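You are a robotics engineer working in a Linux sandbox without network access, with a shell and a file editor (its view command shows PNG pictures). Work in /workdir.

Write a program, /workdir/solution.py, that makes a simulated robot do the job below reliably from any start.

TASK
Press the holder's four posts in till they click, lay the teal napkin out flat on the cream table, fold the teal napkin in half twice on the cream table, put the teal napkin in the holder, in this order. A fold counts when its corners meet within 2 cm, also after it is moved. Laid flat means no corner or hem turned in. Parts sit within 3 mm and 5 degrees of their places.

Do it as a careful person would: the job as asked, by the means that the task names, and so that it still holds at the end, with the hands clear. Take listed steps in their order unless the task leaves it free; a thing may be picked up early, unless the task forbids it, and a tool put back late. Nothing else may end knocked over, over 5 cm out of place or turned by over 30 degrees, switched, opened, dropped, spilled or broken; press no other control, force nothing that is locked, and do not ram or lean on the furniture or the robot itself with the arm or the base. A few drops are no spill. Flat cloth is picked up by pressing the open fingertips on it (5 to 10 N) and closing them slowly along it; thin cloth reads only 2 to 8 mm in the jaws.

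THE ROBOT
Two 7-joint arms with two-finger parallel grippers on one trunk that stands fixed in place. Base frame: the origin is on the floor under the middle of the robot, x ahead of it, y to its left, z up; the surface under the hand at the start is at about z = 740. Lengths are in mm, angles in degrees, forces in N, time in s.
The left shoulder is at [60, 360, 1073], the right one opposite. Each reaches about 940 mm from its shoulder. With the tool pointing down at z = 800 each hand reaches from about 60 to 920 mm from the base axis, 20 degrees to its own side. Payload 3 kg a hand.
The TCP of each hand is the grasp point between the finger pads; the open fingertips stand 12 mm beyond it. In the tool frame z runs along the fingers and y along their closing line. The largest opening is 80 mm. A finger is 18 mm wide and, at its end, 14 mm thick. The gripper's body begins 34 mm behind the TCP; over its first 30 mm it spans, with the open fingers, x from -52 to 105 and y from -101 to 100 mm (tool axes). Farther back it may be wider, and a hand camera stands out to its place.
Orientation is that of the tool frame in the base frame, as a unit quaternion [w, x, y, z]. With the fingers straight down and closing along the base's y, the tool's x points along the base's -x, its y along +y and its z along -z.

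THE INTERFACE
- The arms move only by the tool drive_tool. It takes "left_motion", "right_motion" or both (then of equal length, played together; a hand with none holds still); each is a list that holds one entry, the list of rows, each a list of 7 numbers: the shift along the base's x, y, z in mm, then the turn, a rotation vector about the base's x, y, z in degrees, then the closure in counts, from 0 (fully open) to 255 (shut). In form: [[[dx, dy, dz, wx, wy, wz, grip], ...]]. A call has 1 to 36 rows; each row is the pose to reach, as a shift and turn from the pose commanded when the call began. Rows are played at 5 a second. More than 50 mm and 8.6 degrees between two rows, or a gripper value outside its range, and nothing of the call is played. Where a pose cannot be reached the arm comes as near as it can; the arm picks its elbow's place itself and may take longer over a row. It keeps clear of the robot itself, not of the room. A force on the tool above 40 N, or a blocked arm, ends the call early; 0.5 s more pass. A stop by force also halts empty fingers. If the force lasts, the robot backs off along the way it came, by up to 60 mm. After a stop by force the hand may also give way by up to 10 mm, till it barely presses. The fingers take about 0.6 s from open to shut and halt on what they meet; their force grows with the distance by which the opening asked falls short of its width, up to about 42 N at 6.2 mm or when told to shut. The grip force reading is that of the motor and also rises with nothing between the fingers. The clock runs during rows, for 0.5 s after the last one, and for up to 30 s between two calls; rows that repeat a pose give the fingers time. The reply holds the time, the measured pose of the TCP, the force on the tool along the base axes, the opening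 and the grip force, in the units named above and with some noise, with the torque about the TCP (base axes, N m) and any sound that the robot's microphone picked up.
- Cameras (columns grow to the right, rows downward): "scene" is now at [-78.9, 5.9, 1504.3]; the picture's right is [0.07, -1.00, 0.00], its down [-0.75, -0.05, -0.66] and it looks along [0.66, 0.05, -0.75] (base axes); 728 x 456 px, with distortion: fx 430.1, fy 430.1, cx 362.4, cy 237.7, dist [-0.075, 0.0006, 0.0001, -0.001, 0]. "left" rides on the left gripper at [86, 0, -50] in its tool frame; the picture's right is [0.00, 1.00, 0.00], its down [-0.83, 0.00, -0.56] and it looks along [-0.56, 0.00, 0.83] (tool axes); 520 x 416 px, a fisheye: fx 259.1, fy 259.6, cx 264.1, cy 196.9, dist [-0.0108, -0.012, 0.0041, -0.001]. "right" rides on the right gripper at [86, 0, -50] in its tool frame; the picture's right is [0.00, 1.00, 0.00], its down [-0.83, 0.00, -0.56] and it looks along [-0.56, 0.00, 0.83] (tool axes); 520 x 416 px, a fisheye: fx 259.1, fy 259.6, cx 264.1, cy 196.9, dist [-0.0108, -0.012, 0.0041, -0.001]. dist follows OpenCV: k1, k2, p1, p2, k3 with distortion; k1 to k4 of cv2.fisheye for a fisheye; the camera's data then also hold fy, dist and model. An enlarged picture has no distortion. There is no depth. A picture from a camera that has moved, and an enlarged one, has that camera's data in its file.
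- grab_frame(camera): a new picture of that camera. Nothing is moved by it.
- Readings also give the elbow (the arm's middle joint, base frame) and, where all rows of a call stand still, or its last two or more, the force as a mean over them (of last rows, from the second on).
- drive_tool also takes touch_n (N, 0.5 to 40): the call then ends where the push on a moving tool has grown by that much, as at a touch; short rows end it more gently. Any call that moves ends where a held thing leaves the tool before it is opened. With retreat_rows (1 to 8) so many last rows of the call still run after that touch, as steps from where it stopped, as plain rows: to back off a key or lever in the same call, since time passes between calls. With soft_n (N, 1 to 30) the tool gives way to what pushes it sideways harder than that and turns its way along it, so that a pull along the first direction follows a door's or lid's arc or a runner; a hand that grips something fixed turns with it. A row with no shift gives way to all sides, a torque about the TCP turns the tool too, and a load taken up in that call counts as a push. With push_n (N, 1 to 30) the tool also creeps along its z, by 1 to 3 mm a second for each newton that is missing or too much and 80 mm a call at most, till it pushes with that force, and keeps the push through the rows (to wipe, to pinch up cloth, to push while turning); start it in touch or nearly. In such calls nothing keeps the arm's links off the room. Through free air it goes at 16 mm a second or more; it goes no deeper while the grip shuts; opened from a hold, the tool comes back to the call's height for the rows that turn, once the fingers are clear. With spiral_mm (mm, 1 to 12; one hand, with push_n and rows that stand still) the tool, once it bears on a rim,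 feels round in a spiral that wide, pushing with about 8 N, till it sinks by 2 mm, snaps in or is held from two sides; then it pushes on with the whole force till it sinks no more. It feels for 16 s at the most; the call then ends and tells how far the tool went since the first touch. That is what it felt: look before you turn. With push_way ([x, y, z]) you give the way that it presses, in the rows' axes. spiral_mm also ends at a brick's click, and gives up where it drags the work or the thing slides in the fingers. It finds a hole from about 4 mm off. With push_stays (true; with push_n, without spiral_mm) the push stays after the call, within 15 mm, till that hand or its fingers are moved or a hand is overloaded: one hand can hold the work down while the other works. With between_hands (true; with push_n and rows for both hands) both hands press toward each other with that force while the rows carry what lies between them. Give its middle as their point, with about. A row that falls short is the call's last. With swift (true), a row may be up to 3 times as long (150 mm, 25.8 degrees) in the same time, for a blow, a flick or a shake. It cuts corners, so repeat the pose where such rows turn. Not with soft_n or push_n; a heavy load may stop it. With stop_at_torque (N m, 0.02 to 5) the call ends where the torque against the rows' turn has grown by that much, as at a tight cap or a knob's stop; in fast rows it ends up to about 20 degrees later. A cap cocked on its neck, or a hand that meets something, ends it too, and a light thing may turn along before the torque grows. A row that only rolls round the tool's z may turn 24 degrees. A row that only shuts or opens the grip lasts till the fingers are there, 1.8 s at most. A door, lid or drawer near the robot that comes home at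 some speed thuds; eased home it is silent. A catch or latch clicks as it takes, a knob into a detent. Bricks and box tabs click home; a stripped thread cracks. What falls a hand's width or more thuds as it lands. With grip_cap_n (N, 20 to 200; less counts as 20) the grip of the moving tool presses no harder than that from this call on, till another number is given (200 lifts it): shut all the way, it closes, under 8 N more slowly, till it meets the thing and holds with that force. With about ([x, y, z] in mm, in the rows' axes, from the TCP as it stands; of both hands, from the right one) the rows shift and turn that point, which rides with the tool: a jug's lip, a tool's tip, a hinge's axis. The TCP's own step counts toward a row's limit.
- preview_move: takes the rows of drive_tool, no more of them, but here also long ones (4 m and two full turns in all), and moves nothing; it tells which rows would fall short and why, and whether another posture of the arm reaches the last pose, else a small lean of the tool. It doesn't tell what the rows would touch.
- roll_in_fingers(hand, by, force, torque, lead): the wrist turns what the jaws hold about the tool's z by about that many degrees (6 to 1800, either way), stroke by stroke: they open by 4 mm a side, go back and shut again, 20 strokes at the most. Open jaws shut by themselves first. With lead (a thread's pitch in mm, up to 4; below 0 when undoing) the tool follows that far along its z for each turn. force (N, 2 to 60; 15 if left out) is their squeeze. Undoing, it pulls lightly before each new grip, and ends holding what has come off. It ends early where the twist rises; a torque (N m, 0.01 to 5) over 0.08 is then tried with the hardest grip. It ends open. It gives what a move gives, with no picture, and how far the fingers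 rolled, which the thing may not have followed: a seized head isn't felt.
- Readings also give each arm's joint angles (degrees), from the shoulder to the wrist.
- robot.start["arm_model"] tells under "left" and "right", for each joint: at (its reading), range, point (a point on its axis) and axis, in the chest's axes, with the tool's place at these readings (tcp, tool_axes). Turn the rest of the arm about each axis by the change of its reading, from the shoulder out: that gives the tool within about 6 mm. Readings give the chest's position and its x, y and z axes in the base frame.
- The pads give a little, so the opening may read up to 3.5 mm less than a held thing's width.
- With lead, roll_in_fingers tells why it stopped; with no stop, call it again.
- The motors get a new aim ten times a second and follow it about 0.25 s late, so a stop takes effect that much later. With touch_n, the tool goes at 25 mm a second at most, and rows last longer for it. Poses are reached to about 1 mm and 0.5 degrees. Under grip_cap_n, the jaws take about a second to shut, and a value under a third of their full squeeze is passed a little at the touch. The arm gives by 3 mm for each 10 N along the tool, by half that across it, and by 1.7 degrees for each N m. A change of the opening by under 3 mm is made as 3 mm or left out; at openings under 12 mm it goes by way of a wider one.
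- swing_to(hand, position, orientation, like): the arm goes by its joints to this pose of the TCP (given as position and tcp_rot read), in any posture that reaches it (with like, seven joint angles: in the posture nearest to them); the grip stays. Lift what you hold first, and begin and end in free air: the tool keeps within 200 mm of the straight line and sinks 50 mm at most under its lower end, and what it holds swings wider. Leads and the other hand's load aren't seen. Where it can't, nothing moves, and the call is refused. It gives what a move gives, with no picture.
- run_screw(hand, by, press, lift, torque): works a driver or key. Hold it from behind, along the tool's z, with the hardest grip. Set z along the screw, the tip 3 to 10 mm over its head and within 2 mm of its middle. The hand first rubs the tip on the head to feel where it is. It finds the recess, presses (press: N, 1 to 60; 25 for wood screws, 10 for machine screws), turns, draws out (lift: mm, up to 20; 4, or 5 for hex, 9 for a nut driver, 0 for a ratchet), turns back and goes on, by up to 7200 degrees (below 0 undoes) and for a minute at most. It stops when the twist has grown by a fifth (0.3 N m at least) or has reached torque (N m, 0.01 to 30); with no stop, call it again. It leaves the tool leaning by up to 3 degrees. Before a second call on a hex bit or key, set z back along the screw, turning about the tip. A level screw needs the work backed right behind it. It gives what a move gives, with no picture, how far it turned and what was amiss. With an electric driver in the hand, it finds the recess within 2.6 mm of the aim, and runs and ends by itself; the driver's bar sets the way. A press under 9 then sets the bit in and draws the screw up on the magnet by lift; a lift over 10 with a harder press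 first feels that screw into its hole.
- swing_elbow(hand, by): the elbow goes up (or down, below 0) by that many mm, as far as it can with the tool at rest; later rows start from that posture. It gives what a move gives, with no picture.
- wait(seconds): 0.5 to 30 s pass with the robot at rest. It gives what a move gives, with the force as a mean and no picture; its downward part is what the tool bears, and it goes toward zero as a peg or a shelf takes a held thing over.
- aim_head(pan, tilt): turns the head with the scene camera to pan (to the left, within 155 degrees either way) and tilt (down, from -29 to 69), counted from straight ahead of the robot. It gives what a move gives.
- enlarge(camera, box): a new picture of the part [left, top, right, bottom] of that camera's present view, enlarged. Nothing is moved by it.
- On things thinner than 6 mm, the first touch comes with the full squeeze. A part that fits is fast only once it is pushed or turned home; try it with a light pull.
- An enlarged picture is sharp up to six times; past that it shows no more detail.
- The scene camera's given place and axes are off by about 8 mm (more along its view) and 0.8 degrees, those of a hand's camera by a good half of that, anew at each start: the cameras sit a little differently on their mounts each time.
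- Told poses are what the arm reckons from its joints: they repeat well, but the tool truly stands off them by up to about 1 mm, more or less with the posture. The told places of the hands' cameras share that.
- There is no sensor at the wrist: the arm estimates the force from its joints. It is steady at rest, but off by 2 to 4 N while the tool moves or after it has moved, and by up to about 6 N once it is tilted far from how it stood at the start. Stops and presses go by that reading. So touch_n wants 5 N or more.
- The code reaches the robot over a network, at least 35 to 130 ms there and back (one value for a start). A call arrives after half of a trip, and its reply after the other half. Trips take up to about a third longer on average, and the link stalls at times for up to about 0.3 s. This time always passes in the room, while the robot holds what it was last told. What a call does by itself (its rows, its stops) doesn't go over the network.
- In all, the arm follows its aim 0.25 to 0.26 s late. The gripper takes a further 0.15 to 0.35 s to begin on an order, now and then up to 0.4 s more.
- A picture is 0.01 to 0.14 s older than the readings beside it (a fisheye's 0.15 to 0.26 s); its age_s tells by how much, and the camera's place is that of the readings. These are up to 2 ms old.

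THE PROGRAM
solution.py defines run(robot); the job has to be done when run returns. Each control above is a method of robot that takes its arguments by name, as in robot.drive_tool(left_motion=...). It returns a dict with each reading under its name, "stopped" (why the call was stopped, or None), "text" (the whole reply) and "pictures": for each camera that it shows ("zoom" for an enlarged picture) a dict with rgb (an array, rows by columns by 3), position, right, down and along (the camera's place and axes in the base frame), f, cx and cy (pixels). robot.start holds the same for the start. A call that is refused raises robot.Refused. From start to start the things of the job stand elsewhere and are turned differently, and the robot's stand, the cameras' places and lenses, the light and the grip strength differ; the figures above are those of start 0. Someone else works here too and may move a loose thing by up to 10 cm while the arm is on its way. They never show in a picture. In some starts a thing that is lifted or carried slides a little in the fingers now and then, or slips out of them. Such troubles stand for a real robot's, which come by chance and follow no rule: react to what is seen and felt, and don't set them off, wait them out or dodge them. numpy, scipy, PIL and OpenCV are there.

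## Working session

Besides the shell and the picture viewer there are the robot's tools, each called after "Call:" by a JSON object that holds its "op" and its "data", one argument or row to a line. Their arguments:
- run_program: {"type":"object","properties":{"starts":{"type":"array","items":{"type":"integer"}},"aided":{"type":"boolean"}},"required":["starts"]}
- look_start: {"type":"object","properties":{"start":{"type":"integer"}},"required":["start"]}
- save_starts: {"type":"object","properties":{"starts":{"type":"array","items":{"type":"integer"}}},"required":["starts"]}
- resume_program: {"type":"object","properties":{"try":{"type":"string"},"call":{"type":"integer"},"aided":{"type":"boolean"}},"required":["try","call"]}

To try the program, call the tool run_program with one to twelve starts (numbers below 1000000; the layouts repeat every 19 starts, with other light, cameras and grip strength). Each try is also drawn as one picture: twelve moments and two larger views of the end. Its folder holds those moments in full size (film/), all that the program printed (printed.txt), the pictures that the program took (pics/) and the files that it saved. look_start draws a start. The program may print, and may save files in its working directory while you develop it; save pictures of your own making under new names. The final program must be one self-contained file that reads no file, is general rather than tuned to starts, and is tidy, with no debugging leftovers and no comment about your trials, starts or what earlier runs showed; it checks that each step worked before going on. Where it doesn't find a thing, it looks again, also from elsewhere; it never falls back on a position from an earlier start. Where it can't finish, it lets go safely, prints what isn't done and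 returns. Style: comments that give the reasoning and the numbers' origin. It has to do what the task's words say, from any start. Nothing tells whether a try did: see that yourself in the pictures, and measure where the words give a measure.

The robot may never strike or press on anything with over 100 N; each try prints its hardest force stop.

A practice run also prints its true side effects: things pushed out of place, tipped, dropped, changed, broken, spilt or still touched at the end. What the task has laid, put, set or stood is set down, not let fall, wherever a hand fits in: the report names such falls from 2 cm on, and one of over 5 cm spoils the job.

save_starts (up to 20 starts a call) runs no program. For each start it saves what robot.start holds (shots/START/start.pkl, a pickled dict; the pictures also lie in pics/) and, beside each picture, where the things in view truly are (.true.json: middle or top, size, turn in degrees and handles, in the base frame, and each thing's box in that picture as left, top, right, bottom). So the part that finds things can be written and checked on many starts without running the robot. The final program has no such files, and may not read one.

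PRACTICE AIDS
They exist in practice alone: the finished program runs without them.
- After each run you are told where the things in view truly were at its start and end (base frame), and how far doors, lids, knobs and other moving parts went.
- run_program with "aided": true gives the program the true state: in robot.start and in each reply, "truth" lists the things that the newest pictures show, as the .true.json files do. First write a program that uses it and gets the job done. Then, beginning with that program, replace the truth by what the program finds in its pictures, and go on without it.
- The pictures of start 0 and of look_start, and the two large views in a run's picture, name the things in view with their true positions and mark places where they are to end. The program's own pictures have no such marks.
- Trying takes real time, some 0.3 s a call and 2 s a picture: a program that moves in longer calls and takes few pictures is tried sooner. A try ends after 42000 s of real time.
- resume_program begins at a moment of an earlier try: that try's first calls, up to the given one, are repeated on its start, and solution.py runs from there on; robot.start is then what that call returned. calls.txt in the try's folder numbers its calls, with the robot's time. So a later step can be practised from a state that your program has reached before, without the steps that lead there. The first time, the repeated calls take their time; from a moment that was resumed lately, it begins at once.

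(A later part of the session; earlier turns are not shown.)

```bash
cd /workdir && sed -n 420,480p src/g_napkin.py; cat src/h_main.py; cat src/f_cloth.py
```

```text
            return [poses and {h: pose.at_height(high) for h, pose in poses.items()} for poses in over] + lay[1:]

        if self.take_edge(outline, SLANT + 90, NAPKIN / 2, edge_pinch, route):
            way = route(Hold(hands.poses()))
            if hands.carry(way[:5], 130, rest=4):
                probe(hands, "hang")  # DEV
                hands.carry(way[5:], 70)
            probe(hands, "down")  # DEV
            hands.let_go()

    def is_loaded(self, outline):
        own = own_places(outline.points, self.room.holder)
        return np.abs(own).max() < 125 and outline.length < 205 and outline.width > 145 and outline.fill > 0.88

    def halve(self, outline, fold, misfit):
        """Makes a fold and checks it; returns the folded napkin's outline, or None if it has come out wrong."""
        area = outline.area
        for _ in range(3):
            fold(outline)
            probe(self.hands, "after")  # DEV
            outline = self.see(fold.__name__)
            gaps(self.rig, fold.__name__, heading(SLANT + 90)); top_view(self, outline, fold.__name__)  # DEV
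            if outline.area < 0.92 * area:     # else it has not been got hold of
                break
        log(" misfit", round(misfit(outline)))  # DEV
        return outline if misfit(outline) < PASSABLE else None

    def put_in_holder(self, outline):
        """True once the folded napkin is seen to lie between the posts."""
        for _ in range(3):
            self.fetch_holder(outline)
            outline = self.see("fetched")
            if self.square_misfit(outline) > ASKEW:
                break
            self.load(outline)
            probe(self.hands, "after")  # DEV
            outline = self.see("loaded", HOLDER_Z + 6)
            gaps(self.rig, "loaded", heading(0)); top_view(self, outline, "loaded")  # DEV
            if self.is_loaded(outline):
                return True
        return False

    def run(self):
        """Where a step has failed its check, it all begins again with laying the napkin flat."""
        for _ in range(5):
            self.clear_lane()
            outline = self.halve(self.lay_flat(), self.fold_first, self.strip_misfit)
            outline = outline and self.halve(outline, self.fold_second, self.square_misfit)
            if outline and self.put_in_holder(outline):
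                return
            outline = self.see()
            if self.room.level_at(outline.middle) > TABLE_Z:
                self.hands.heap_aside(outline, [])
        raise Trouble("the napkin is not folded and in the holder")
# ---- The job ----

def run(robot):
    room = Room(robot)
    left_to_do = ["posts pressed in", "napkin laid flat, folded twice and put in the holder"]
    try:
        if not (room.survey() or room.survey()):
            raise Trouble("the holder's holes could not be made out")
        Posts(room).run()
        left_to_do.pop(0)
        log("posts done", room.rig.now["time_s"])  # DEV
        Napkin(room).run()
        left_to_do.pop(0)
    except Trouble as trouble:
        print(f"Not done: {'; '.join(left_to_do)} ({trouble}).")
    if room.home is not None:
        room.slide_holder(room.home)
    room.park()
    Napkin(room).see("end", HOLDER_Z + 6)  # DEV
# ---- Handling cloth ----

PINCH_JAWS = 44.0           # narrower jaws raise no ridge in a cloth this stiff
PINCH_PUSH = 7.0            # the task gives 5 to 10 N
HEM_INSET, HEM_FOOT = 4.0, 11.0     # a hem is held so far in from it, with so much beyond the outer finger
LAYER = 0.67                # the cloth's thickness
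HOLDING = (0.9, 9.0)        # one layer reads about 1.8 in the jaws and four 4.5; empty ones up to 0.7
ARM_GAP = 185.0             # arms that come closer dodge each other, the left elbow toward the wall
TOUCH_Z = TABLE_Z + TIP     # the TCP with the fingertips on the table
OVER_POSTS = 835.0          # the TCP with the fingertips 10 mm over a post
# A brush, as (way out from a corner's tip, fingertips over the table): high enough to turn a
# standing flap of 16 mm over by its tip, and then down on that flap.
BRUSH = ((-40, 6), (-12, 9), (12, 9), (12, 1))


class Pinch:
    """Where open jaws come down on the cloth, and the angle across which they close; if `free`, others will do.

    The hand shifts by `sweep` as they close; at half the jaws' width one finger stands still and the other rakes.
    If that one is on the bare table, `step` is the thickness of the cloth under the first.
    A pinch that has to be exact names the `corner` (place, way inward, way along) by which it is set.
    Of its `tilts`, those near `tilt` are the best.
    """

    def __init__(self, place, angle, jaws=PINCH_JAWS, sweep=(0.0, 0.0), free=False, step=0.0, corner=None,
                 tilts=(0, 6, -6, 12, -15, 22, -28), tilt=0):
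        self.place, self.angle, self.jaws, self.free, self.tilt = np.array(place), angle, jaws, free, tilt
        self.sweep, self.step, self.corner, self.tilts = np.array(sweep), step, corner, tilts

    def roll(self, opening):
        """The lean that keeps both fingertips down at that opening."""
        return math.degrees(self.step / (max(opening, 12.0) + FINGER[1])) * unit(self.sweep)


def hem_pinch(corner, inward, along):
    """Rakes a single corner along its hem, so that no more than a short foot is left beyond the fingers."""
    return Pinch(corner + HEM_INSET * inward + (PINCH_JAWS / 2 + HEM_FOOT) * along, angle_of(inward),
                 sweep=PINCH_JAWS / 2 * along, corner=(corner, inward, along))


def edge_pinch(corner, inward, along):
    """Pushes the edge of four layers up against a finger that pins them; a pinch on top would take only one."""
    jaws = 66.0     # a shorter span would not buckle
    return Pinch(corner + (jaws / 2 - 6) * inward + 17 * along, angle_of(along), jaws, jaws / 2 * inward,
                 step=4 * LAYER, corner=(corner, inward, along), tilts=range(-5, 21, 5))


def arm_gap(poses):
    """The least distance between the middles of two arms, from above the hands to the elbows."""
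    def line(hand, pose):
        wrist, z = wrist_of(hand, pose), pose.rot[:, 2]
        joints = np.array([pose.p - 150 * z, pose.p - WRIST_BACK * z, wrist, elbow_of(hand, wrist)])
        return np.linspace(joints[:-1], joints[1:], 12).reshape(-1, 3)

    return spatial.distance.cdist(*itertools.starmap(line, poses.items())).min() if len(poses) == 2 else np.inf


class Hold:
    """The hands that hold the cloth, moving as one body. Its angle is square to the line between them;
    a single hand turns and leans with its arm."""

    def __init__(self, poses):
        places = [poses[hand].p[:2] for hand in HANDS if hand in poses]
        self.middle, self.gap = np.mean(places, 0), dist(places[0], places[-1])
        self.angle = wrap(angle_of(places[0] - places[-1]) - 90) if self.gap else bearing(*poses, self.middle)
        self.yaws = {hand: pose.yaw - self.angle for hand, pose in poses.items()}
        # Hands that stand close keep their lean along that line, which holds their wrists apart.
        self.splays = {hand: pose.lean @ heading(self.angle + 90) if 0 < self.gap < 220 else 0.0 for hand, pose in poses.items()}

    def poses(self, middle, z, angle=0.0):
        """The hands' poses there, leaning along that angle as little as their reach allows; or None."""
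        angle = angle if self.gap else bearing(*self.yaws, middle)
        ahead = heading(angle)
        places = {hand: middle + SIDE[hand] * self.gap / 2 * left_of(ahead) for hand in self.yaws}
        # Where a wrist runs out of turn, it twists the cloth a little.
        yaws = {hand: np.clip(np.clip(yaw + angle, *(bearing(hand, places[hand]) + 0.99 * np.array(ROLL_RANGE[hand]))),
                              yaw + angle - 20, yaw + angle + 20) for hand, yaw in self.yaws.items()}
        # The right hand may lean back some more, to keep its wrist off the left forearm.
        for lean, duck in itertools.product((0, 8, -8, 16, -16, 24, -24, 32, -32, 40, -40, 48, 56),
                                            (0, 8, 16, 24) if self.gap and angle < -20 else (0,)):
            poses = {hand: Pose(at(places[hand], z), yaws[hand],
                                (lean - duck * (hand == "right")) * ahead + self.splays[hand] * left_of(ahead)) for hand in places}
            if all(reaches(hand, pose) for hand, pose in poses.items()) and arm_gap(poses) >= ARM_GAP:
                return poses
        return None

    def lift_way(self, middle, z, angle=0.0):
        """Up by 200 mm at the most, and on in an even turn to that place."""
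        low = min(z, TOUCH_Z + 200)
        return [self.poses(self.middle + t * (middle - self.middle), low + t * (z - low),
                           self.angle + t * (angle - self.angle)) for t in np.linspace(0, 1, 5)]


def shifted(poses, shifts):
    """The hands' poses, each shifted level. Hands that stand close keep their gap, or the arms would dodge each other."""
    hold = Hold(poses)
    if 0 < hold.gap < 175:
        line = left_of(heading(hold.angle))
        mean = np.mean([shift @ line for shift in shifts.values()])
        shifts = {hand: shift + (mean - shift @ line) * line for hand, shift in shifts.items()}
    return {hand: pose.moved(at(shifts[hand], 0)) for hand, pose in poses.items()}


class Hands:
    """Pinches, carries and lets go of the napkin."""

    def __init__(self, room):
        self.room, self.rig = room, room.rig
        self.pinches = {}
        self.raked = {}     # to which side of its heading each hand has raked: 1, -1, or 0 for a plain pinch

    # -- planning --

    @staticmethod
    def apart(poses):
        """Whether the hands' bodies keep 8 mm between them, and the arms as much as the robot wants."""
        if arm_gap(poses) < ARM_GAP:
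            return False
        body = np.vstack([np.reshape(np.meshgrid(*map(np.linspace, low, high, (4, 9, 3))), (3, -1)).T
                          for low, high in HAND_BOXES])
        return all(np.linalg.norm(own - np.clip(own, low, high), axis=1).min() > 8
                   for own in ((one.p + body @ one.rot.T - other.p) @ other.rot
                               for one, other in itertools.permutations(poses.values(), 2))
                   for low, high in HAND_BOXES)

    def passable(self, way):
        """Whether shut hands may stand at each of a list of {hand: pose}."""
        return all(way) and all(all(self.room.clear(hand, pose, 0.0) for hand, pose in poses.items()) and self.apart(poses)
                                for poses in way)

    def stances(self, hand, pinch):
        """(cost, pose) of the best ways in which a hand can make that pinch."""
        out = []
        for turn in np.arange(-360, 361, 22.5 if pinch.free else 180):
            yaw = wrap(pinch.angle, 180) + turn
            poses = (tilted(at(pinch.place, self.room.level_at(pinch.place) + dip(tilt)), yaw, tilt) for tilt in pinch.tilts)
            # With the wrist nearly straight the arm misjudges its push, by as much as 60 N.
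            poses = (pose for pose in poses if self.room.clear(hand, pose, pinch.jaws)
                     and wrist_bend(hand, pose) > (24 if pinch.free else 18))
            out += [(0.3 * abs(wrap(turn, 90)) + abs(pose.tilt - pinch.tilt) ** 1.1 + 0.1 * abs(yaw - bearing(hand, pinch.place))
                     + 20 * (wrist_bend(hand, pose) < 24), pose)
                    for pose in itertools.islice(poses, 1 if pinch.free else None)]
        return sorted(out, key=lambda option: option[0])[:7 if pinch.free else None]

    def approach(self, poses):
        """The way to over those poses; the wrists do their turning while the hands are still far apart."""
        def between(hand, along, turned):
            start, end = self.rig.pose(hand), poses[hand].at_height(TRAVEL_Z + 30)
            turn = start.blend(end, turned)
            return Pose(start.blend(end, along).p, turn.yaw, turn.lean)

        return [{hand: between(hand, *shares) for hand in poses} for shares in ((0.3, 0.5), (0.6, 1), (1, 1))]

    def plan(self, pinches, route):
        """The best poses for {hand: pinch} from which `route` finds the hold a clear way; or None."""
        options = itertools.product(*(self.stances(hand, pinch) for hand, pinch in pinches.items()))
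        previews = 0
        for option in sorted(options, key=lambda option: sum(cost for cost, _ in option)):
            poses = {hand: pose for hand, (_, pose) in zip(pinches, option)}
            way = self.apart(poses) and route(Hold(poses))
            if way and self.passable(way):
                if self.rig.can_follow(self.approach(poses) + [poses] + way):
                    return poses
                previews += 1
                if previews == 3:
                    break
        return None

    # -- moving --

    def holds(self, hand):
        return HOLDING[0] < self.rig.width(hand) < HOLDING[1]

    def poses(self, hands=None):
        return {hand: self.rig.pose(hand) for hand in hands or self.pinches}

    def shift(self, by, hands=None, **options):
        return self.rig.go({hand: pose.moved(by) for hand, pose in self.poses(hands).items()}, **options)

    def untwist(self):
        """Rows twist the left arm bit by bit, which would send its elbow to the wall once the hand is drawn in."""
        if "left" in self.pinches and self.rig.now["left_joint angles"][2] < -8:
            self.room.untwist(9.0)

    def hover(self, pinches, poses):
        """Takes the open hands to over their poses; False if they didn't get there."""
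        self.pinches = dict(pinches)
        jaws = max(pinch.jaws for pinch in pinches.values())
        way = self.approach(poses)
        self.rig.follow({h: [stop[h] for stop in way] + [pose.at_height(TRAVEL_Z)] for h, pose in poses.items()},
                        speed=225, opening=jaws, rest=1)
        self.untwist()
        return all(dist(self.rig.pose(h).p, pose.at_height(TRAVEL_Z).p) < 8 for h, pose in poses.items())

    def descend(self, poses, jaws=None):
        """Comes down to those poses; from a post's height on by touch, since things may have been moved."""
        self.rig.go({h: pose.at_height(max(min(self.rig.pose(h).p[2], OVER_POSTS), pose.p[2] + 20)) for h, pose in poses.items()},
                    speed=150, opening=jaws)
        self.rig.go(poses, speed=40, touch_n=12)

    def press(self, force, hands):
        """Lets the hands creep down till they push with that force."""
        for _ in range(5):
            self.rig.play({h: [(self.rig.pose(h), self.rig.opening[h])] * 5 for h in hands}, push_n=force, push_way=STRAIGHT_DOWN)
            if min(self.rig.force(hand)[2] for hand in hands) > 0.7 * force:
                break

    def work_jaws(self, opening, shifts, push=0.0):
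        """Takes the jaws evenly to an opening while each hand of {hand: shift} shifts level, with that push if any.

        A fingertip that moves on the bare table may judder, which reads as a push and ends the call; then it goes on.
        """
        starts, done = {hand: self.rig.opening[hand] for hand in shifts}, dict.fromkeys(shifts, 0.0)

        def row(hand, pose, t):
            gaps = [starts[hand] + share * (opening - starts[hand]) for share in (done[hand], t)]
            roll = self.pinches[hand].roll(min(gaps)) - self.pinches[hand].roll(gaps[0])
            return Pose(pose.p + at((t - done[hand]) * shifts[hand], 0), pose.yaw, pose.lean + roll), gaps[1]

        for _ in range(5):
            rows = max(2, round(10 * (1 - min(done.values()))))
            steps = {h: [row(h, pose, t) for t in [*np.linspace(done[h], 1, rows + 1)[1:], 1, 1]]
                     for h, pose in self.poses(shifts).items()}
            if not self.rig.play(steps, **(dict(push_n=push, push_way=STRAIGHT_DOWN) if push else {}))["stopped"]:
                break
            for hand in shifts:
                done[hand] = np.clip((self.rig.width(hand) - starts[hand]) / (opening - starts[hand]), 0, 1)
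                self.rig.opening[hand] = self.rig.width(hand) if self.rig.width(hand) > 12 else opening
            if push:
                self.press(push, shifts)

    def pinch(self, poses, jaws=None):
        """From above, presses the fingers on the cloth, closes them and lifts a little; True if all hold."""
        pinches = {hand: self.pinches[hand] for hand in poses}
        self.raked.update({h: round(unit(pinches[h].sweep) @ heading(pose.yaw + 90)) for h, pose in poses.items()})
        self.descend({h: Pose(pose.p + 10 * UP, pose.yaw, pose.lean + pinches[h].roll(pinches[h].jaws))
                      for h, pose in poses.items()}, jaws)
        l0 = [self.rig.pose(h).lean for h in poses]  # DEV
        self.press(PINCH_PUSH, poses)
        off = [np.r_[self.rig.pose(h).p[2] - poses[h].p[2], self.rig.pose(h).lean - l] for h, l in zip(poses, l0)]; f = [self.rig.force(h)[2] for h in poses]  # DEV
        self.work_jaws(0.0, {h: pinch.sweep for h, pinch in pinches.items()}, PINCH_PUSH)
        self.rig.go({h: Pose(self.rig.pose(h).p + 20 * UP, pose.yaw, pose.lean) for h, pose in poses.items()}, speed=60)
        log("  pinch", *poses.values(), "off", *off, "F", np.array(f), "w", [self.rig.width(h) for h in poses], "t", self.rig.now["time_s"])  # DEV
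        return all(map(self.holds, poses))

    def carry(self, way, speed, rest=1):
        """Takes the hands through a list of {hand: pose}; True if they get to its end and still hold.

        A call also ends early where a part of the cloth slips or an elbow has to dodge, so it goes on from there.
        """
        way = list(filter(None, way))
        for _ in range(4 if way else 0):
            way = [self.poses()] + way
            reply = self.rig.follow({h: [poses[h] for poses in way[1:]] for h in self.pinches}, speed, rest=rest)
            now = self.poses()
            if all(dist(now[h].p, way[-1][h].p) < 8 for h in now) or not all(map(self.holds, now)):
                if not all(map(self.holds, now)): log("  lost", now, [self.rig.width(h) for h in now])  # DEV
                return all(map(self.holds, now))
            log("  short", now, [l for l in reply["text"].splitlines() if "out of reach" in l])  # DEV
            leg = np.argmin([sum(dist(a[h].p, now[h].p) + dist(now[h].p, b[h].p) - dist(a[h].p, b[h].p) for h in now)
                             for a, b in zip(way, way[1:])])
            if "blocked" in str(reply["stopped"]) or max(np.linalg.norm(self.rig.force(hand)) for hand in now) > 25:
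                self.rig.go({h: pose.blend(way[leg][h], 40 / max(dist(pose.p, way[leg][h].p), 40)) for h, pose in now.items()})
                self.room.mind_elbow("left")
                break
            way = way[leg + 1:]
        return False

    def draw_taut(self, most, ease):
        """Parts the hands slowly till the cloth pulls, and eases off, or till they are `most` apart."""
        hold = Hold(self.poses())

        def part(by, **options):
            way = at(left_of(heading(hold.angle)) * by / 2, 0)
            return self.rig.go({h: pose.moved(SIDE[h] * way) for h, pose in self.poses().items()}, **options)

        if len(self.pinches) == 2 and hold.gap < most and part(most - hold.gap, speed=14, touch_n=6)["stopped"]:
            f = [self.rig.force(h)[1] for h in HANDS]  # DEV
            part(-ease, speed=40)
            log("  taut", round(hold.gap), round(Hold(self.poses()).gap), np.array(f), np.array([self.rig.force(h)[1] for h in HANDS]))  # DEV

    def set_down(self):
        """Where a carry has ended early, one hand keeps the cloth and takes it down to the middle of the lane."""
        high = [h for h, pose in self.poses().items() if self.holds(h) and pose.p[2] > self.room.level_at(pose.p) + TIP + 40]
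        if high:
            hand = max(high, key=HANDS.index)
            log("  set down", self.poses())  # DEV
            if self.pinches.pop(OTHER[hand], None):
                self.rig.set_jaws([OTHER[hand]], PINCH_JAWS)
                self.room.park([OTHER[hand]])
            spot = np.array([self.room.table[0] - 20, self.room.lane])
            goal = self.room.pose_at(hand, at(within_reach(hand, spot, 730.0), OVER_POSTS))
            self.room.travel(hand, goal, TOUCH_Z + 250, speed=150)
            self.descend({hand: goal.at_height(self.room.level_at(goal.p) + TIP + 14)})

    def rise(self):
        self.shift(40 * UP, speed=70)
        self.rig.go({h: pose.at_height(max(pose.p[2], TRAVEL_Z + 55)) for h, pose in self.poses().items()})

    def let_go(self, way=-1):
        """Opens the jaws and rises. After a rake the finger that stood still does so again; with `way` 1, the other."""
        self.set_down()
        jaws = min(FULL_OPEN, 14 + max(pinch.jaws for pinch in self.pinches.values()))
        self.work_jaws(jaws, {h: way * self.raked[h] * jaws / 2 * heading(pose.yaw + 90) for h, pose in self.poses().items()})
        self.rise()

    def iron_out(self):
        """From 30 mm up, lays a held hem down and draws its corners out under the outer fingers.

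        The hands come down inward, so the feet beyond the fingers trail and cannot tuck under.
        """
        line = left_of(heading(Hold(self.poses()).angle))
        self.rig.go({h: Pose(at(pose.p[:2] - SIDE[h] * 12 * line, TOUCH_Z + 6), pose.yaw, pose.lean)
                     for h, pose in self.poses().items()}, speed=40)
        self.press(4.0, HANDS)
        probe(self, "down")  # DEV
        jaws = PINCH_JAWS + HEM_FOOT + 3
        self.work_jaws(jaws, {h: SIDE[h] * (12 + jaws / 2) * line for h in HANDS}, 4.0)
        self.rise()

    def heap_aside(self, outline, avoid):
        """Lifts the napkin by a pinch near its middle, but off the places to avoid, and heaps it on open table."""
        spot = self.room.open_spot(130.0)

        def route(hold):
            return [hold.poses(place, TOUCH_Z + z) for place, z in
                    ((hold.middle, 150), (hold.middle, 350), (spot - [50, 0], 350), (spot, 150), (spot + [40, 0], 25))]

        places = [place for place in Chart(outline.middle, 120.0, 20.0).grid(0)[..., :2].reshape(-1, 2)
                  if outline.depth(place) > 20 and all(dist(place, other) > 45 for other in avoid)]
        for place, hand in itertools.product(sorted(places, key=lambda place: dist(place, outline.middle)), HANDS):
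            pinches = {hand: Pinch(place, 0, 56.0, free=True)}
            poses = self.plan(pinches, route)
            if poses:
                if self.hover(pinches, poses) and self.pinch(poses):
                    self.carry(route(Hold(self.poses())), 120)
                return self.let_go()

    def stroke(self, place, out):
        """(hand, pose to look from, poses of a brush outward over a corner); or None.

        The camera stands over the cloth, since from outside a flap that stands up would look like the point.
        """
        strokes = []
        for hand, tilt, turn in itertools.product(HANDS, (0, 12, -15, 22, -28), range(-180, 181, 15)):
            yaw = bearing(hand, place) + turn
            cost = abs(tilt) + 0.05 * abs(turn) - 10 * SIDE[hand] * out[1] - 60 * min(heading(yaw) @ out, 0.3)
            strokes.append((cost, hand, yaw, tilt))
        for _, hand, yaw, tilt in sorted(strokes):
            way = [tilted(at(place + step * out, TABLE_Z + dip(tilt) + gap), yaw, tilt) for step, gap in BRUSH]
            lookout = tilted(at(place - 70 * out + (50 - 2.8 * tilt) * heading(yaw), TRAVEL_Z), yaw, tilt)
            if (all(self.room.clear(hand, pose, 0.0) for pose in (way[0], way[-1], lookout))
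                    and all(reaches(hand, pose.at_height(TRAVEL_Z + 55)) for pose in (way[0], lookout))):
                return hand, lookout, way
        return None

    def brush(self, hand, way):
        """Makes that stroke with shut fingers, and rests on the corner, since a crease gives slowly."""
        self.descend({hand: way[0]}, 0.0)
        self.rig.follow({hand: way[1:]}, speed=25, rest=8, touch_n=12)
        self.shift(25 * UP, [hand], speed=80)
```

```bash
cd /workdir && cat src/e_shape.py; cat src/zdev.py
```

```text
# ---- Making out the napkin ----

NAPKIN = 372.0      # its side; pale lines part it into four by four cells
CELL = 84.0         # the teal of a cell
LINE = 9.0          # the pale line on two sides of each cell; so two hems have a pale border and two have none


class Tip:
    """A point of the outline: its place, the way out from it, its opening angle, and how far round it lies."""

    def __init__(self, place, out, opening, along):
        self.place, self.out, self.opening, self.along = place, out, opening, along
        self.true = False   # whether it is one of the napkin's own corners
        self.blunt = False  # whether a close look has shown it to be turned in
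    def __repr__(self): return f"{'C' if self.true else 't'}{self.place.astype(int)}"  # DEV


def teal_in(view, cream, grid):
    """Which points of a grid the view shows as teal: over about half of the napkin's own tint."""
    tint = view.sample(grid, tints(view, cream))[..., 0] * seen(view, grid)
    return tint < (min(-0.15, 0.45 * np.median(tint[tint < -0.15])) if np.any(tint < -0.15) else -0.15)


class Outline:
    """The napkin as one view shows it, taken to lie at one height."""

    def __init__(self, view, cream, table, level=TABLE_Z + 2):
        chart = self.chart = Chart(table, np.array([360.0, 510.0]), 1.5)
        self.view, self.cream, self.level = view, cream, level
        self.teal = teal_in(view, cream, chart.grid(level)) & chart.mask(placed(rectangle(*TABLE_SIZE), table))
        # Closing by 14 mm bridges the pale lines.
        size = 2 * round(7 / chart.step) + 1
        whole = cv2.morphologyEx(self.teal.astype(np.uint8), cv2.MORPH_CLOSE,
                                 cv2.getStructuringElement(cv2.MORPH_ELLIPSE, (size, size)))
        contours = cv2.findContours(whole, cv2.RETR_EXTERNAL, cv2.CHAIN_APPROX_NONE)[0]
        contour = max(contours, key=cv2.contourArea, default=np.zeros((1, 1, 2), np.int32))
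        self.area = cv2.contourArea(contour) * chart.step ** 2
        self.found = self.area > CELL ** 2
        if self.found:
            points = ndimage.gaussian_filter1d(chart.places(contour[:, 0]), 1.0, axis=0, mode="wrap")
            way = np.r_[0, np.cumsum(np.linalg.norm(np.roll(points, -1, 0) - points, axis=1))]
            marks = np.arange(0, way[-1], 2.0)
            self.points = np.transpose([np.interp(marks, way[:-1], column, period=way[-1]) for column in points.T])
            self.mask, self.girth = chart.mask(self.points), way[-1]
            self.middle = chart.places(np.argwhere(self.mask).mean(0)[::-1])
            self.tips = self.find_tips()
            self.mark_corners()
            middle, sides, angle = cv2.minAreaRect(self.points.astype(np.float32))
            self.box = np.array([*middle, wrap(angle + 90 * (sides[0] < sides[1]), 180)])    # along its length
            self.length, self.width = max(sides), min(sides)
            self.fill = self.area / np.prod(sides)

    def find_tips(self):
        """The outline's points, judged over 40 mm to each side."""
        back, ahead = np.roll(self.points, 20, 0) - self.points, np.roll(self.points, -20, 0) - self.points
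        back, ahead = (v / np.linalg.norm(v, axis=1, keepdims=True) for v in (back, ahead))
        turn = np.degrees(np.arctan2(ahead[:, 0] * back[:, 1] - ahead[:, 1] * back[:, 0], np.sum(ahead * back, 1)))
        opening = (turn * np.sign(cv2.contourArea(self.points.astype(np.float32), True))) % 360
        sharp = (opening == ndimage.minimum_filter1d(opening, 25, mode="wrap")) & (opening < 150)
        return [Tip(self.points[i], unit(-back[i] - ahead[i]), opening[i], 2.0 * i) for i in np.flatnonzero(sharp)]

    def mark_corners(self):
        """A true corner is the tip of a whole cell; a fold cuts its cells short."""
        labels = ndimage.label(ndimage.binary_erosion(self.teal & self.mask))[0]
        # Each patch as a share of a cell; the erosion takes 0.07 off it.
        shares = np.r_[0, np.bincount(labels.ravel())[1:]] * (self.chart.step / CELL) ** 2
        self.shares, self.cells = ndimage.maximum_filter((shares * (shares < 1.15))[labels], 9), -np.sort(-np.r_[shares, np.zeros(16)])
        for label in np.flatnonzero((shares > 0.55) & (shares < 1.25)):
            cell = self.chart.places(np.argwhere(labels == label)[:, ::-1]).astype(np.float32)
            box = cv2.minAreaRect(cell)
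            fill = len(cell) * self.chart.step ** 2 / np.prod(box[1])
            if fill < 0.72 or min(box[1]) < 0.7 * CELL or max(box[1]) > 1.2 * CELL:
                continue
            for tip in self.tips:
                for vertex in cv2.boxPoints(box):
                    out = unit(vertex - box[0])
                    if dist(vertex, tip.place) < 17 and tip.opening < 120 and out @ tip.out > 0.9:
                        tip.true, tip.out = True, out

    def wholeness(self, a, b):
        """The least share of a cell along the side from a to b: about 0.9 where that is a hem lying flat."""
        inward = unit(left_of(b - a))
        places = np.linspace(a, b, 9)[1::2] + 45 * np.sign(inward @ (self.middle - a)) * inward
        return ndimage.map_coordinates(self.shares, self.chart.cells(places).T[::-1], order=0).min()

    def corners(self):
        """The tips that lie outermost along the four diagonals of its box, each with that diagonal."""
        ways = [heading(self.box[2] + turn) for turn in (45, 135, 225, 315)]
        return [(max(self.tips, key=lambda tip: tip.place @ out), out) for out in ways]

    def depth(self, place):
        """How far inside the outline a place lies."""
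        return cv2.pointPolygonTest(self.points.astype(np.float32), (float(place[0]), float(place[1])), True)

    def side(self, angle):
        """The way out from the box's side that faces nearest to that angle, and how far out that side lies."""
        turn = 90 * round((angle - self.box[2]) / 90)
        return heading(self.box[2] + turn), (self.width if turn % 180 else self.length) / 2

    def shift_to(self, view, cream, place):
        """How far a closer view puts the cloth round that place from here, and how well the two then agree."""
        patch, wide = Chart(place, 90.0, 1.5), Chart(place, 111.0, 1.5)
        grid = patch.grid(self.level)
        close = (teal_in(view, cream, grid) - 0.5) * seen(view, grid)
        cells = self.chart.cells(wide.grid(0)).astype(np.float32)
        own = cv2.remap(self.teal.astype(np.float32), cells[..., 0], cells[..., 1], cv2.INTER_LINEAR) - 0.5
        _, best, _, cell = cv2.minMaxLoc(cv2.matchTemplate(own, close.astype(np.float32), cv2.TM_CCORR))
        return patch.origin - wide.places(cell), best / max(np.sum(close ** 2), 1.0)


def cloth_in(view, cream, grid):
    """Which points of a grid, in steps of 0.5 mm, show the napkin with its pale border."""
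    teal = teal_in(view, cream, grid)
    tint, gap = view.sample(grid, tints(view, cream))[..., 0], ndimage.distance_transform_edt(~teal) * 0.5
    table = ((gap > 14) & (gap < 26) & seen(view, grid)).astype(np.float32)
    # The border is bluer than the table beside it by 0.06 and more; in a shadow both are redder.
    beside = cv2.GaussianBlur(tint * table, (0, 0), 24) / np.maximum(cv2.GaussianBlur(table, (0, 0), 24), 1e-3)
    return ndimage.binary_opening(teal | (tint < beside - 0.04) & (gap < 12) & seen(view, grid), iterations=3)


def level_grid(origin, ahead, across, rows, columns):
    """Points on a lying cloth, in steps of 0.5 mm over those two ranges."""
    grid = origin + np.arange(*rows, 0.5)[:, None, None] * ahead + np.arange(*columns, 0.5)[:, None] * across
    return np.dstack([grid, np.full(grid.shape[:2], TABLE_Z + 2)])


def find_tip(view, cream, place, out):
    """The cloth's outermost point near a place, and its width 14 mm behind that; or None."""
    grid = level_grid(place, out, left_of(out), (-70, 70), (-70, 70))
    cloth = cloth_in(view, cream, grid)
    end = max(np.flatnonzero(cloth.sum(1) > 2), default=0)
    if not 28 <= end < len(cloth) - 1 or not cloth[end - 6].any():
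        return None
    return grid[end - 6][cloth[end - 6]].mean(0)[:2] + 3 * out, cloth[end - 28].sum() * 0.5


def edge_points(cloth, visible, lines):
    """(line, first point with cloth) for those lines of a grid on which bare table is seen before it."""
    lines = lines[lines < len(cloth)]
    first = cloth[lines].argmax(1)
    return np.c_[lines, first][(first > 20) & visible[lines, first - 20]]


def find_edge(view, cream, guess, inward):
    """How far inward of a guess the cloth's edge lies; or None."""
    grid = level_grid(guess, left_of(inward), inward, (-35, 35), (-45, 45))
    points = edge_points(cloth_in(view, cream, grid), seen(view, grid), np.arange(0, len(grid), 4))
    return np.median(points[:, 1]) / 2 - 45 if len(points) > 12 else None


def find_corner(view, cream, guess, ahead, across, reach, length=110.0):
    """Where a hem meets a side within `reach` of a guess, and the way that hem runs; or None.

    The cloth lies `ahead` of the hem and `across` from the side. So much of the hem's length is used.
    """
    grid = level_grid(guess, ahead, across, (-reach - 25, reach + 70), (-reach - 25, reach + length))
    cloth, visible = cloth_in(view, cream, grid), seen(view, grid)
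    hem = edge_points(cloth.T, visible.T, int(2 * (2 * reach + 25)) + np.arange(0, 120, 4))
    if len(hem) < 8:
        return None
    side = edge_points(cloth, visible, int(np.median(hem[:, 1])) + np.arange(24, 100, 4))
    if len(side) < 8:
        return None
    column = np.median(side[:, 1])
    hem = edge_points(cloth.T, visible.T, int(column) + np.arange(20, int(2 * length), 4))
    if len(hem) < 20:
        return None
    slope = stats.theilslopes(hem[:, 1], hem[:, 0])[0]
    row = np.median(hem[:, 1] - slope * (hem[:, 0] - column))
    column += slope * (np.median(side[:, 0]) - row)
    return grid[0, 0, :2] + (row * ahead + column * across) / 2, unit(across + slope * ahead)
SAVED=[]
def nap(rig):
    t=rig.now.get('truth') or []; t=t['things'] if isinstance(t,dict) else t
    return next((x for x in t if x['name']=='teal napkin'),None)
def corners(rig):
    n=nap(rig); return None if n is None else np.array(n['own_corners'])
def keep(room,tag,v,camera='scene'):
    SAVED.append(dict(tag=tag,camera=camera,picture=dict(v.picture,rgb=cv2.imencode('.jpg',v.rgb,[cv2.IMWRITE_JPEG_QUALITY,95,cv2.IMWRITE_JPEG_SAMPLING_FACTOR,cv2.IMWRITE_JPEG_SAMPLING_FACTOR_444])[1]),t=room.rig.now['time_s'],mount=room.rig.mount[camera],cream=room.cream[camera],truth=nap(room.rig),table=room.table,holder=room.holder,block=room.block))
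def dump_state(room):
    pickle.dump(dict(mount=room.rig.mount,cream=room.cream,table=room.table,holder=room.holder,block=room.block,home=room.home,lane=room.lane,seated=room.seated),open('state.pkl','wb'))
def restore(room):
    import base64
    s=pickle.loads(base64.b64decode(STATE)); room.rig.mount.update(s.pop('mount')); room.__dict__.update(s); dump_state(room)
def told(rig):
    n=nap(rig)
    if n is None: return ''
    C=np.array(n['own_corners']); d=lambda i,j: round(dist(C[i],C[j]))
    return f"| open {n['lies_open']} top {n['top_z']:.0f} hems {d(0,1)} {d(1,2)} {d(2,3)} {d(3,0)} diag {d(0,2)} {d(1,3)} z {C[:,2].astype(int)}"
def centring(rig,poses,ahead,offset):
    C=corners(rig)
    if C is None: return ''
    C=C[:,:2]; s=C@ahead; lo,hi=C[s<s.mean()],C[s>=s.mean()]; a=left_of(ahead); out=[]
    for h,p in poses.items():
        f=lambda S: np.interp(p.p[:2]@a,*zip(*sorted((c@a,c@ahead) for c in S))) if np.ptp(S@a)>100 else (S@ahead).mean()
        out.append(round(float(p.p[:2]@ahead-(f(lo)+f(hi))/2),1))
    return out,'border ok' if (C[0]-C.mean(0))@offset>0 else 'BORDER WRONG'
HOLDERS=np.array([[604, -82], [653, -169], [452, -187], [489, -148], [570, -197], [602, -277], [557, -118], [490, -12], [662, -166], [627, -216], [660, -147], [669, -214], [530, -87], [694, -195], [519, -75], [468, -175], [546, -122], [789, -148], [729, -228]])
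def K(room): return int(np.argmin(np.linalg.norm(HOLDERS-room.home[:2],axis=1)))
def corner_truth(rig,view,place):
    C=corners(rig)
    if C is None: return ''
    k=int(np.argmin(np.linalg.norm(C[:,:2]-place,axis=1))); out=unit(C[k,:2]-C[:,:2].mean(0))
    return f"c{k} out {(C[k,:2]-place)@out:.0f} z {C[k,2]-740:.0f}"
def near_truth(rig,place,ahead,across):
    C=corners(rig)
    if C is None: return ''
    return [(k,round((c[:2]-place)@ahead),round((c[:2]-place)@across)) for k,c in enumerate(C) if dist(c[:2],place)<45 and c[2]<770]
def probe(H,tag):
    rig=H.rig
    if 'truth' not in rig.now: return
    for h in H.pinches: keep(H.room,tag,rig.look(h),h)
    C=corners(rig)
    if C is None: return
    hold=Hold(H.poses()); F=np.array([at(heading(hold.angle),0),at(heading(hold.angle+90),0),UP]); h=next(iter(H.pinches))
    log('  @'+tag,round(hold.gap),[rig.width(h) for h in H.pinches],[(F@(c-rig.pose(h).p)).round().astype(int).tolist() for c in C])
def gaps(rig,tag,ahead):
    rig.look('scene'); C=corners(rig)
    if C is None: return
    F=np.array([at(ahead,0),at(left_of(ahead),0),UP]); base=C[np.argmin(C[:,2])]
    log('  #'+tag,'max',round(max(dist(a,b) for a in C for b in C)),[(F@(c-base)).round().astype(int).tolist() for c in C])
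def top_view(n,outline,tag):
    room=n.room; h='right'; yaw=bearing(h,outline.box[:2])
    room.travel(h,Pose(at(outline.box[:2]-10*heading(yaw),1000),yaw,-12*heading(yaw)) if dist(outline.box[:2],SHOULDER[h][:2])<650 else Pose(at(outline.box[:2]-20*heading(yaw),1000),yaw),rest=1)
    keep(room,'top_'+tag,room.look(h),h); room.park()
```

```bash
cd /workdir && cat src/a_core.py
```

```text
import itertools
import math

import cv2
import numpy as np
from scipy import ndimage, optimize, spatial, stats
from scipy.spatial.transform import Rotation
import time, pickle, json  # DEV
np.set_printoptions(precision=1, suppress=True, linewidth=200)  # DEV
CAP = 1e9  # DEV
def log(*a): open("log.txt", "a").write(" ".join(str(x) for x in a) + "\n")  # DEV

# Lengths are in mm, angles in degrees, forces in N; places are in the base frame.

# ---- The robot, from its description ----
HANDS = ("left", "right")
OTHER = {"left": "right", "right": "left"}
SIDE = {"left": 1.0, "right": -1.0}
SHOULDER = {"left": np.array([60.0, 360.0, 1073.0]), "right": np.array([60.0, -360.0, 1073.0])}
DOWN = np.diag([-1.0, 1.0, -1.0])   # fingers down, hand camera toward the robot
UP = np.array([0.0, 0.0, 1.0])
FULL_OPEN = 80.0
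TIP = 12.0                          # the fingertips stand this far beyond the TCP
FINGER = (18.0, 14.0)               # a fingertip's width and thickness
WRIST_BACK, WRIST_OFF = 207.0, 88.0  # the wrist's middle from the TCP (arm model)
UPPER_ARM, FOREARM = 327.0, 393.0   # (arm model)
ELBOW_MAX_Y = 388.0                 # the elbow bulges by 95 mm, and the wall on the left may stand at 515
ARM_MAX, ARM_MIN = 690.0, 245.0     # shoulder to wrist: 719 stretched, 225 folded, less a margin
ROLL_RANGE = {"left": (-195.0, 105.0), "right": (-105.0, 195.0)}  # last joint, less 14 degrees
MAX_ROWS = 36

TABLE_Z = 740.0


class Trouble(Exception):
    """A step has failed in a way that trying again does not mend."""


# ---- Geometry ----

def unit(v):
    v = np.asarray(v, float)
    return v / max(np.linalg.norm(v), 1e-9)


def heading(deg):
    """The level unit vector at that angle from the base's x."""
    return np.array([math.cos(math.radians(deg)), math.sin(math.radians(deg))])


def angle_of(v):
    return math.degrees(math.atan2(v[1], v[0]))


def wrap(deg, period=360.0):
    return (deg + period / 2) % period - period / 2


def left_of(v):
    return np.array([-v[1], v[0]])


def at(xy, z):
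    return np.array([xy[0], xy[1], z], float)


def dist(a, b):
    return float(np.linalg.norm(np.asarray(a, float) - np.asarray(b, float)))


def placed(points, pose):
    """Points of a thing's own plane in the base frame; its pose is (x, y, angle)."""
    u = heading(pose[2])
    return np.asarray(pose[:2]) + np.asarray(points, float) @ np.array([u, left_of(u)])


def own_places(points, pose):
    """The other way round: places of the base frame in a thing's own plane."""
    return placed(np.asarray(points)[..., :2] - pose[:2], (0, 0, -pose[2]))


def rectangle(length, width):
    return np.array([[-1, -1], [1, -1], [1, 1], [-1, 1]]) * [length / 2, width / 2]


class Pose:
    """A tool pose: the TCP, a yaw about the vertical and a lean.

    At yaw 0 the hand camera looks along +x and the jaws close along y. The
    lean is a level vector: the fingers point that way by its length in degrees.
    Blending these numbers never winds the wrist the long way round.
    """

    def __init__(self, p, yaw=0.0, lean=(0.0, 0.0)):
        self.p, self.yaw, self.lean = np.array(p, float), float(yaw), np.array(lean, float)

    @property
    def rot(self):
        swing, turn = (cv2.Rodrigues(np.radians(v))[0] for v in ([self.lean[1], -self.lean[0], 0], [0, 0, self.yaw]))
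        return swing @ turn @ DOWN

    def moved(self, shift):
        return Pose(self.p + shift, self.yaw, self.lean)

    @property
    def tilt(self):
        return float(self.lean @ heading(self.yaw))

    def at_height(self, z):
        return Pose(at(self.p, z), self.yaw, self.lean)

    def blend(self, other, t):
        return Pose(self.p + t * (other.p - self.p), self.yaw + t * (other.yaw - self.yaw),
                    self.lean + t * (other.lean - self.lean))
    def __repr__(self): return f"<{self.p} yaw {self.yaw:.0f} lean {self.lean}>"  # DEV


def tilted(p, yaw, tilt):
    """A pose tilted about the jaws' closing line, so both fingertips stay level; above 0 the camera dips."""
    return Pose(p, yaw, tilt * heading(yaw))


def dip(tilt):
    """How far under the TCP a tilted finger's lowest edge lies."""
    return TIP * math.cos(math.radians(tilt)) + FINGER[0] / 2 * math.sin(math.radians(abs(tilt)))


def bearing(hand, p):
    """The direction from that hand's shoulder to a place."""
    return angle_of(np.asarray(p)[:2] - SHOULDER[hand][:2])


def wrist_of(hand, pose):
    z = pose.rot[:, 2]
    flange = pose.p - WRIST_BACK * z
    # The wrist's middle lies beside the tool's axis, toward the forearm, which comes from above.
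    back = SHOULDER[hand] + 150.0 * UP - flange
    return flange + WRIST_OFF * unit(back - (back @ z) * z)


def elbow_of(hand, wrist):
    """The elbow stands in the arm's upright plane; a hand drawn in sends it back and outward."""
    arm = wrist - SHOULDER[hand]
    length = np.linalg.norm(arm)
    rise = math.asin(arm[2] / length) + math.acos((UPPER_ARM ** 2 + length ** 2 - FOREARM ** 2) / (2 * UPPER_ARM * length))
    return SHOULDER[hand] + UPPER_ARM * at(math.cos(rise) * unit(arm[:2]), math.sin(rise))


def reaches(hand, pose, spare=0.0):
    """Whether the arm gets there with its last joint in range and its elbow off the wall on the left."""
    wrist, (low, high) = wrist_of(hand, pose), ROLL_RANGE[hand]
    if not (ARM_MIN + spare <= dist(wrist, SHOULDER[hand]) <= ARM_MAX - spare and low <= pose.yaw - bearing(hand, pose.p) <= high):
        return False
    # With the hand high and drawn in, the arm also swivels its elbow outward, by up to 50 mm.
    return hand == "right" or (elbow_of(hand, wrist)[1] < max(ELBOW_MAX_Y, wrist[1])
                               and dist(pose.p[:2], SHOULDER[hand][:2]) > np.interp(pose.p[2], (880, 900, 1000), (0, 300, 360)))


def wrist_bend(hand, pose):
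    """The angle between forearm and fingers at a pose within reach."""
    wrist = wrist_of(hand, pose)
    return math.degrees(math.acos(unit(wrist - elbow_of(hand, wrist)) @ pose.rot[:, 2]))


# ---- Cameras ----

class View:
    """A picture with its camera's place, corrected by a mount error (turn, shift in its axes)."""

    def __init__(self, picture, error=np.zeros(6)):
        self.picture, self.rgb = picture, picture["rgb"]
        told = np.array([picture["right"], picture["down"], picture["along"]], float).T
        told = Rotation.from_matrix(told).as_matrix()
        self.axes = told @ Rotation.from_rotvec(error[:3], degrees=True).as_matrix()
        self.eye = np.asarray(picture["position"], float) + told @ error[3:]
        self.focal = np.array([picture["f"], picture.get("fy", picture["f"])])
        self.middle = np.array([picture["cx"], picture["cy"]])
        self.size = np.array(self.rgb.shape[1::-1])

    def project(self, points):
        """The pixels of points (any shape ending in 3)."""
        c = (np.asarray(points, float) - self.eye) @ self.axes
        k, model = self.picture.get("dist"), self.picture.get("model")
        if model == "fisheye":
            r = np.maximum(np.hypot(c[..., 0], c[..., 1]), 1e-9)
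            t = np.arctan2(r, c[..., 2])
            bent = t * (1 + k[0] * t ** 2 + k[1] * t ** 4 + k[2] * t ** 6 + k[3] * t ** 8)
            xy = c[..., :2] * (np.where(t < 1.5, bent, 9.0) / r)[..., None]
        else:
            xy = c[..., :2] / np.maximum(c[..., 2:], 1.0)
            if model == "radial":
                x, y = np.clip(xy[..., 0], -1.5, 1.5), np.clip(xy[..., 1], -1.5, 1.5)
                r2 = x * x + y * y
                gain = 1 + k[0] * r2 + k[1] * r2 ** 2 + k[4] * r2 ** 3
                xy = np.stack([x * gain + 2 * k[2] * x * y + k[3] * (r2 + 2 * x * x),
                               y * gain + k[2] * (r2 + 2 * y * y) + 2 * k[3] * x * y], -1)
        return xy * self.focal + self.middle

    def rays(self, pixels):
        """Unit directions in the base frame through pixels (n by 2)."""
        xy = (np.asarray(pixels, float).reshape(-1, 1, 2) - self.middle) / self.focal
        k, model = self.picture.get("dist"), self.picture.get("model")
        if model == "fisheye":
            xy = cv2.fisheye.undistortPoints(xy, np.eye(3), np.asarray(k, float))
        elif model == "radial":
            xy = cv2.undistortPoints(xy, np.eye(3), np.asarray(k, float))
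        d = np.c_[xy.reshape(-1, 2), np.ones(len(xy))] @ self.axes.T
        return d / np.linalg.norm(d, axis=1, keepdims=True)

    def on_level(self, pixels, z):
        """Where the rays through pixels meet the level plane at height z (n by 2)."""
        d = self.rays(pixels)
        return (self.eye + d * ((z - self.eye[2]) / np.minimum(d[:, 2], -1e-3))[:, None])[:, :2]

    def sample(self, points, image=None):
        """The picture's values at points (rows by columns by 3); 0 outside the picture."""
        uv = self.project(points).astype(np.float32)
        return cv2.remap(self.rgb if image is None else image, uv[..., 0], uv[..., 1], cv2.INTER_LINEAR)


class Chart:
    """A level map seen from above, with x up and y to the left, `step` mm to a cell."""

    def __init__(self, centre, half, step):
        self.step = step
        self.origin = np.asarray(centre[:2], float) + half
        self.shape = tuple(np.round(np.ones(2) * 2 * half / step).astype(int) + 1)

    def places(self, cells):
        return self.origin - np.asarray(cells, float)[..., ::-1] * self.step

    def cells(self, places):
        """(column, row) of places."""
        return ((self.origin - np.asarray(places, float)[..., :2]) / self.step)[..., ::-1]

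    def grid(self, z):
        rows, cols = np.indices(self.shape)
        return np.dstack([self.places(np.dstack([cols, rows])), np.full(self.shape, float(z))])

    def mask(self, polygon):
        out = np.zeros(self.shape, np.uint8)
        cv2.fillPoly(out, [np.round(self.cells(polygon) * 16).astype(np.int32)], 1, shift=4)
        return out > 0


# ---- The robot's calls ----

class Rig:
    """Keeps the latest readings and turns poses into rows."""

    def __init__(self, robot):
        self.robot = robot
        self.now = dict(robot.start)
        self.opening = {h: self.width(h) if self.width(h) > 16 else 0.0 for h in HANDS}
        self.mount = {c: np.zeros(6) for c in ("scene",) + HANDS}
        self.clicks = 0

    def note(self, reply):
        self.now.update(reply)
        self.clicks += "snap" in str(reply.get("heard"))
        if reply.get("heard"): log("      heard", reply["heard"], self.now["time_s"])  # DEV
        if self.now["left_elbow"][1] > 410: log("      ELBOW", self.now["left_elbow"], self.pose("left"), self.now["left_joint angles"])  # DEV
        if self.now["time_s"] > CAP: raise SystemError("cap")  # DEV
        return reply

    def width(self, hand):
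        return self.now[hand + "_width"]

    def force(self, hand):
        return np.array(self.now[hand + "_wrist_force"], float)

    def rot(self, hand):
        w, x, y, z = self.now[hand + "_tcp_rot"]
        return Rotation.from_quat([x, y, z, w]).as_matrix()

    def pose(self, hand):
        rot, p = self.rot(hand), self.now[hand + "_position"]
        z = rot[:, 2]
        lean = unit(z[:2]) * math.degrees(math.acos(np.clip(-z[2], -1, 1)))
        yaw = angle_of((Pose(p, 0.0, lean).rot @ DOWN).T @ -rot[:, 0])
        middle = bearing(hand, p) + np.mean(ROLL_RANGE[hand])
        return Pose(p, middle + wrap(yaw - middle), lean)

    @staticmethod
    def rows(start, steps):
        """The rows for [(pose, opening), ...] from a start; their turns run on past half a turn."""
        rows, last = [], np.zeros(3)
        for pose, opening in steps:
            turn = Rotation.from_matrix(pose.rot @ start.rot.T).as_rotvec(degrees=True)
            last = min(turn, turn - 360 * unit(turn), key=lambda option: dist(option, last))
            rows.append([*map(float, pose.p - start.p), *map(float, last),
                         int(np.clip(round(255 * (1 - opening / FULL_OPEN)), 0, 255))])
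        return rows

    def can_follow(self, way):
        """Whether the robot's own preview finds a list of {hand: pose} within reach and clear of itself."""
        motions = {hand + "_motion": [self.rows(self.pose(hand), [(poses[hand], 0) for poses in way])]
                   for hand in way[0]}
        try:
            text = self.robot.preview_move(**motions)["text"]
        except self.robot.Refused:
            log("      preview refused")  # DEV
            return False
        if "fall short" in text: log("      preview", text.replace("\n", " | ")[:200])  # DEV
        return "fall short" not in text

    def play(self, steps, **options):
        """Plays {hand: [(pose, opening), ...]}; a stop ends it."""
        starts = {hand: self.pose(hand) for hand in steps}
        for first in range(0, len(next(iter(steps.values()))), MAX_ROWS):
            motions = {}
            for hand in steps:
                part = steps[hand][first:first + MAX_ROWS]
                motions[hand + "_motion"] = [self.rows(starts[hand], part)]
                starts[hand], self.opening[hand] = part[-1]
            reply = self.note(self.robot.drive_tool(**motions, **options))
            if reply["stopped"]:
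                log("      stop:", reply["stopped"][:110], {h: self.pose(h) for h in steps})  # DEV
                break
        return reply

    def follow(self, ways, speed=200.0, opening=None, rest=0, **options):
        """Takes the hands through {hand: [poses]} together, starting and ending gently."""
        ways = {h: [self.pose(h)] + list(w) for h, w in ways.items()}
        legs = len(next(iter(ways.values()))) - 1
        # Each leg's length in rows: five rows a second, at most 45 mm and 7.5 degrees a row.
        spans = [max(max(dist(w[i].p, w[i + 1].p) / min(speed / 5, 45.0),
                         math.hypot(w[i + 1].yaw - w[i].yaw, dist(w[i].lean, w[i + 1].lean)) / 7.0, 1e-3)
                     for w in ways.values()) for i in range(legs)]
        marks = np.r_[0.0, np.cumsum(spans)]
        count = math.ceil(marks[-1]) + (1 if marks[-1] > 1.5 else 0)
        steps = np.ones(count)
        steps[[0, -1]] = 0.5
        times = np.interp(np.cumsum(steps) / steps.sum() * marks[-1], marks, np.arange(legs + 1))
        rows = {}
        for hand, way in ways.items():
            gap = self.opening[hand] if opening is None else opening
            poses = [way[min(int(t), legs - 1)].blend(way[min(int(t), legs - 1) + 1], t - min(int(t), legs - 1))
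                     for t in times]
            rows[hand] = [(pose, gap) for pose in poses + poses[-1:] * rest]
        return self.play(rows, **options)

    def go(self, goals, **options):
        return self.follow({h: [pose] for h, pose in goals.items()}, **options)

    def set_jaws(self, hands, opening, rows=1, rest=2, **options):
        """Takes the jaws to that opening in so many rows, with the hands at rest."""
        return self.play({h: [(self.pose(h), w) for w in [*np.linspace(self.opening[h], opening, rows + 1)[1:]] + [opening] * rest]
                          for h in hands}, **options)

    def swing(self, hand, pose, joints):
        """Goes to a pose by the joints, to the posture nearest to those angles; by rows if that is refused."""
        x, y, z, w = map(float, Rotation.from_matrix(pose.rot).as_quat())
        try:
            self.note(self.robot.swing_to(hand=hand, position=pose.p.tolist(), orientation=[w, x, y, z],
                                          like=[float(angle) for angle in joints]))
        except self.robot.Refused:
            log("      swing refused")  # DEV
            self.go({hand: pose})

    def wait(self, seconds):
        return self.note(self.robot.wait(seconds=seconds))

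    def look(self, camera):
        picture = self.note(self.robot.grab_frame(camera=camera))["pictures"][camera]
        return View(picture, self.mount[camera])

    def enlarge(self, view, points):
        """The part of the head's present view that holds these points, enlarged."""
        pixels = view.project(points)
        box = np.r_[np.maximum(pixels.min(0), 0), np.minimum(pixels.max(0), view.size - 1)]
        reply = self.note(self.robot.enlarge(camera="scene", box=[int(v) for v in box]))
        return View(reply["pictures"]["zoom"], self.mount["scene"])
# DEV<


def devtruth(rig, name):
    t = rig.now.get("truth") or []
    t = t["things"] if isinstance(t, dict) else t
    return [(x.get("centre"), x.get("tilt"), x.get("yaw")) if "own_corners" not in x else (np.array(x["own_corners"]).astype(int).tolist(), x["lies_open"], x["top_z"]) for x in t if x["name"] == name]
# DEV>
```

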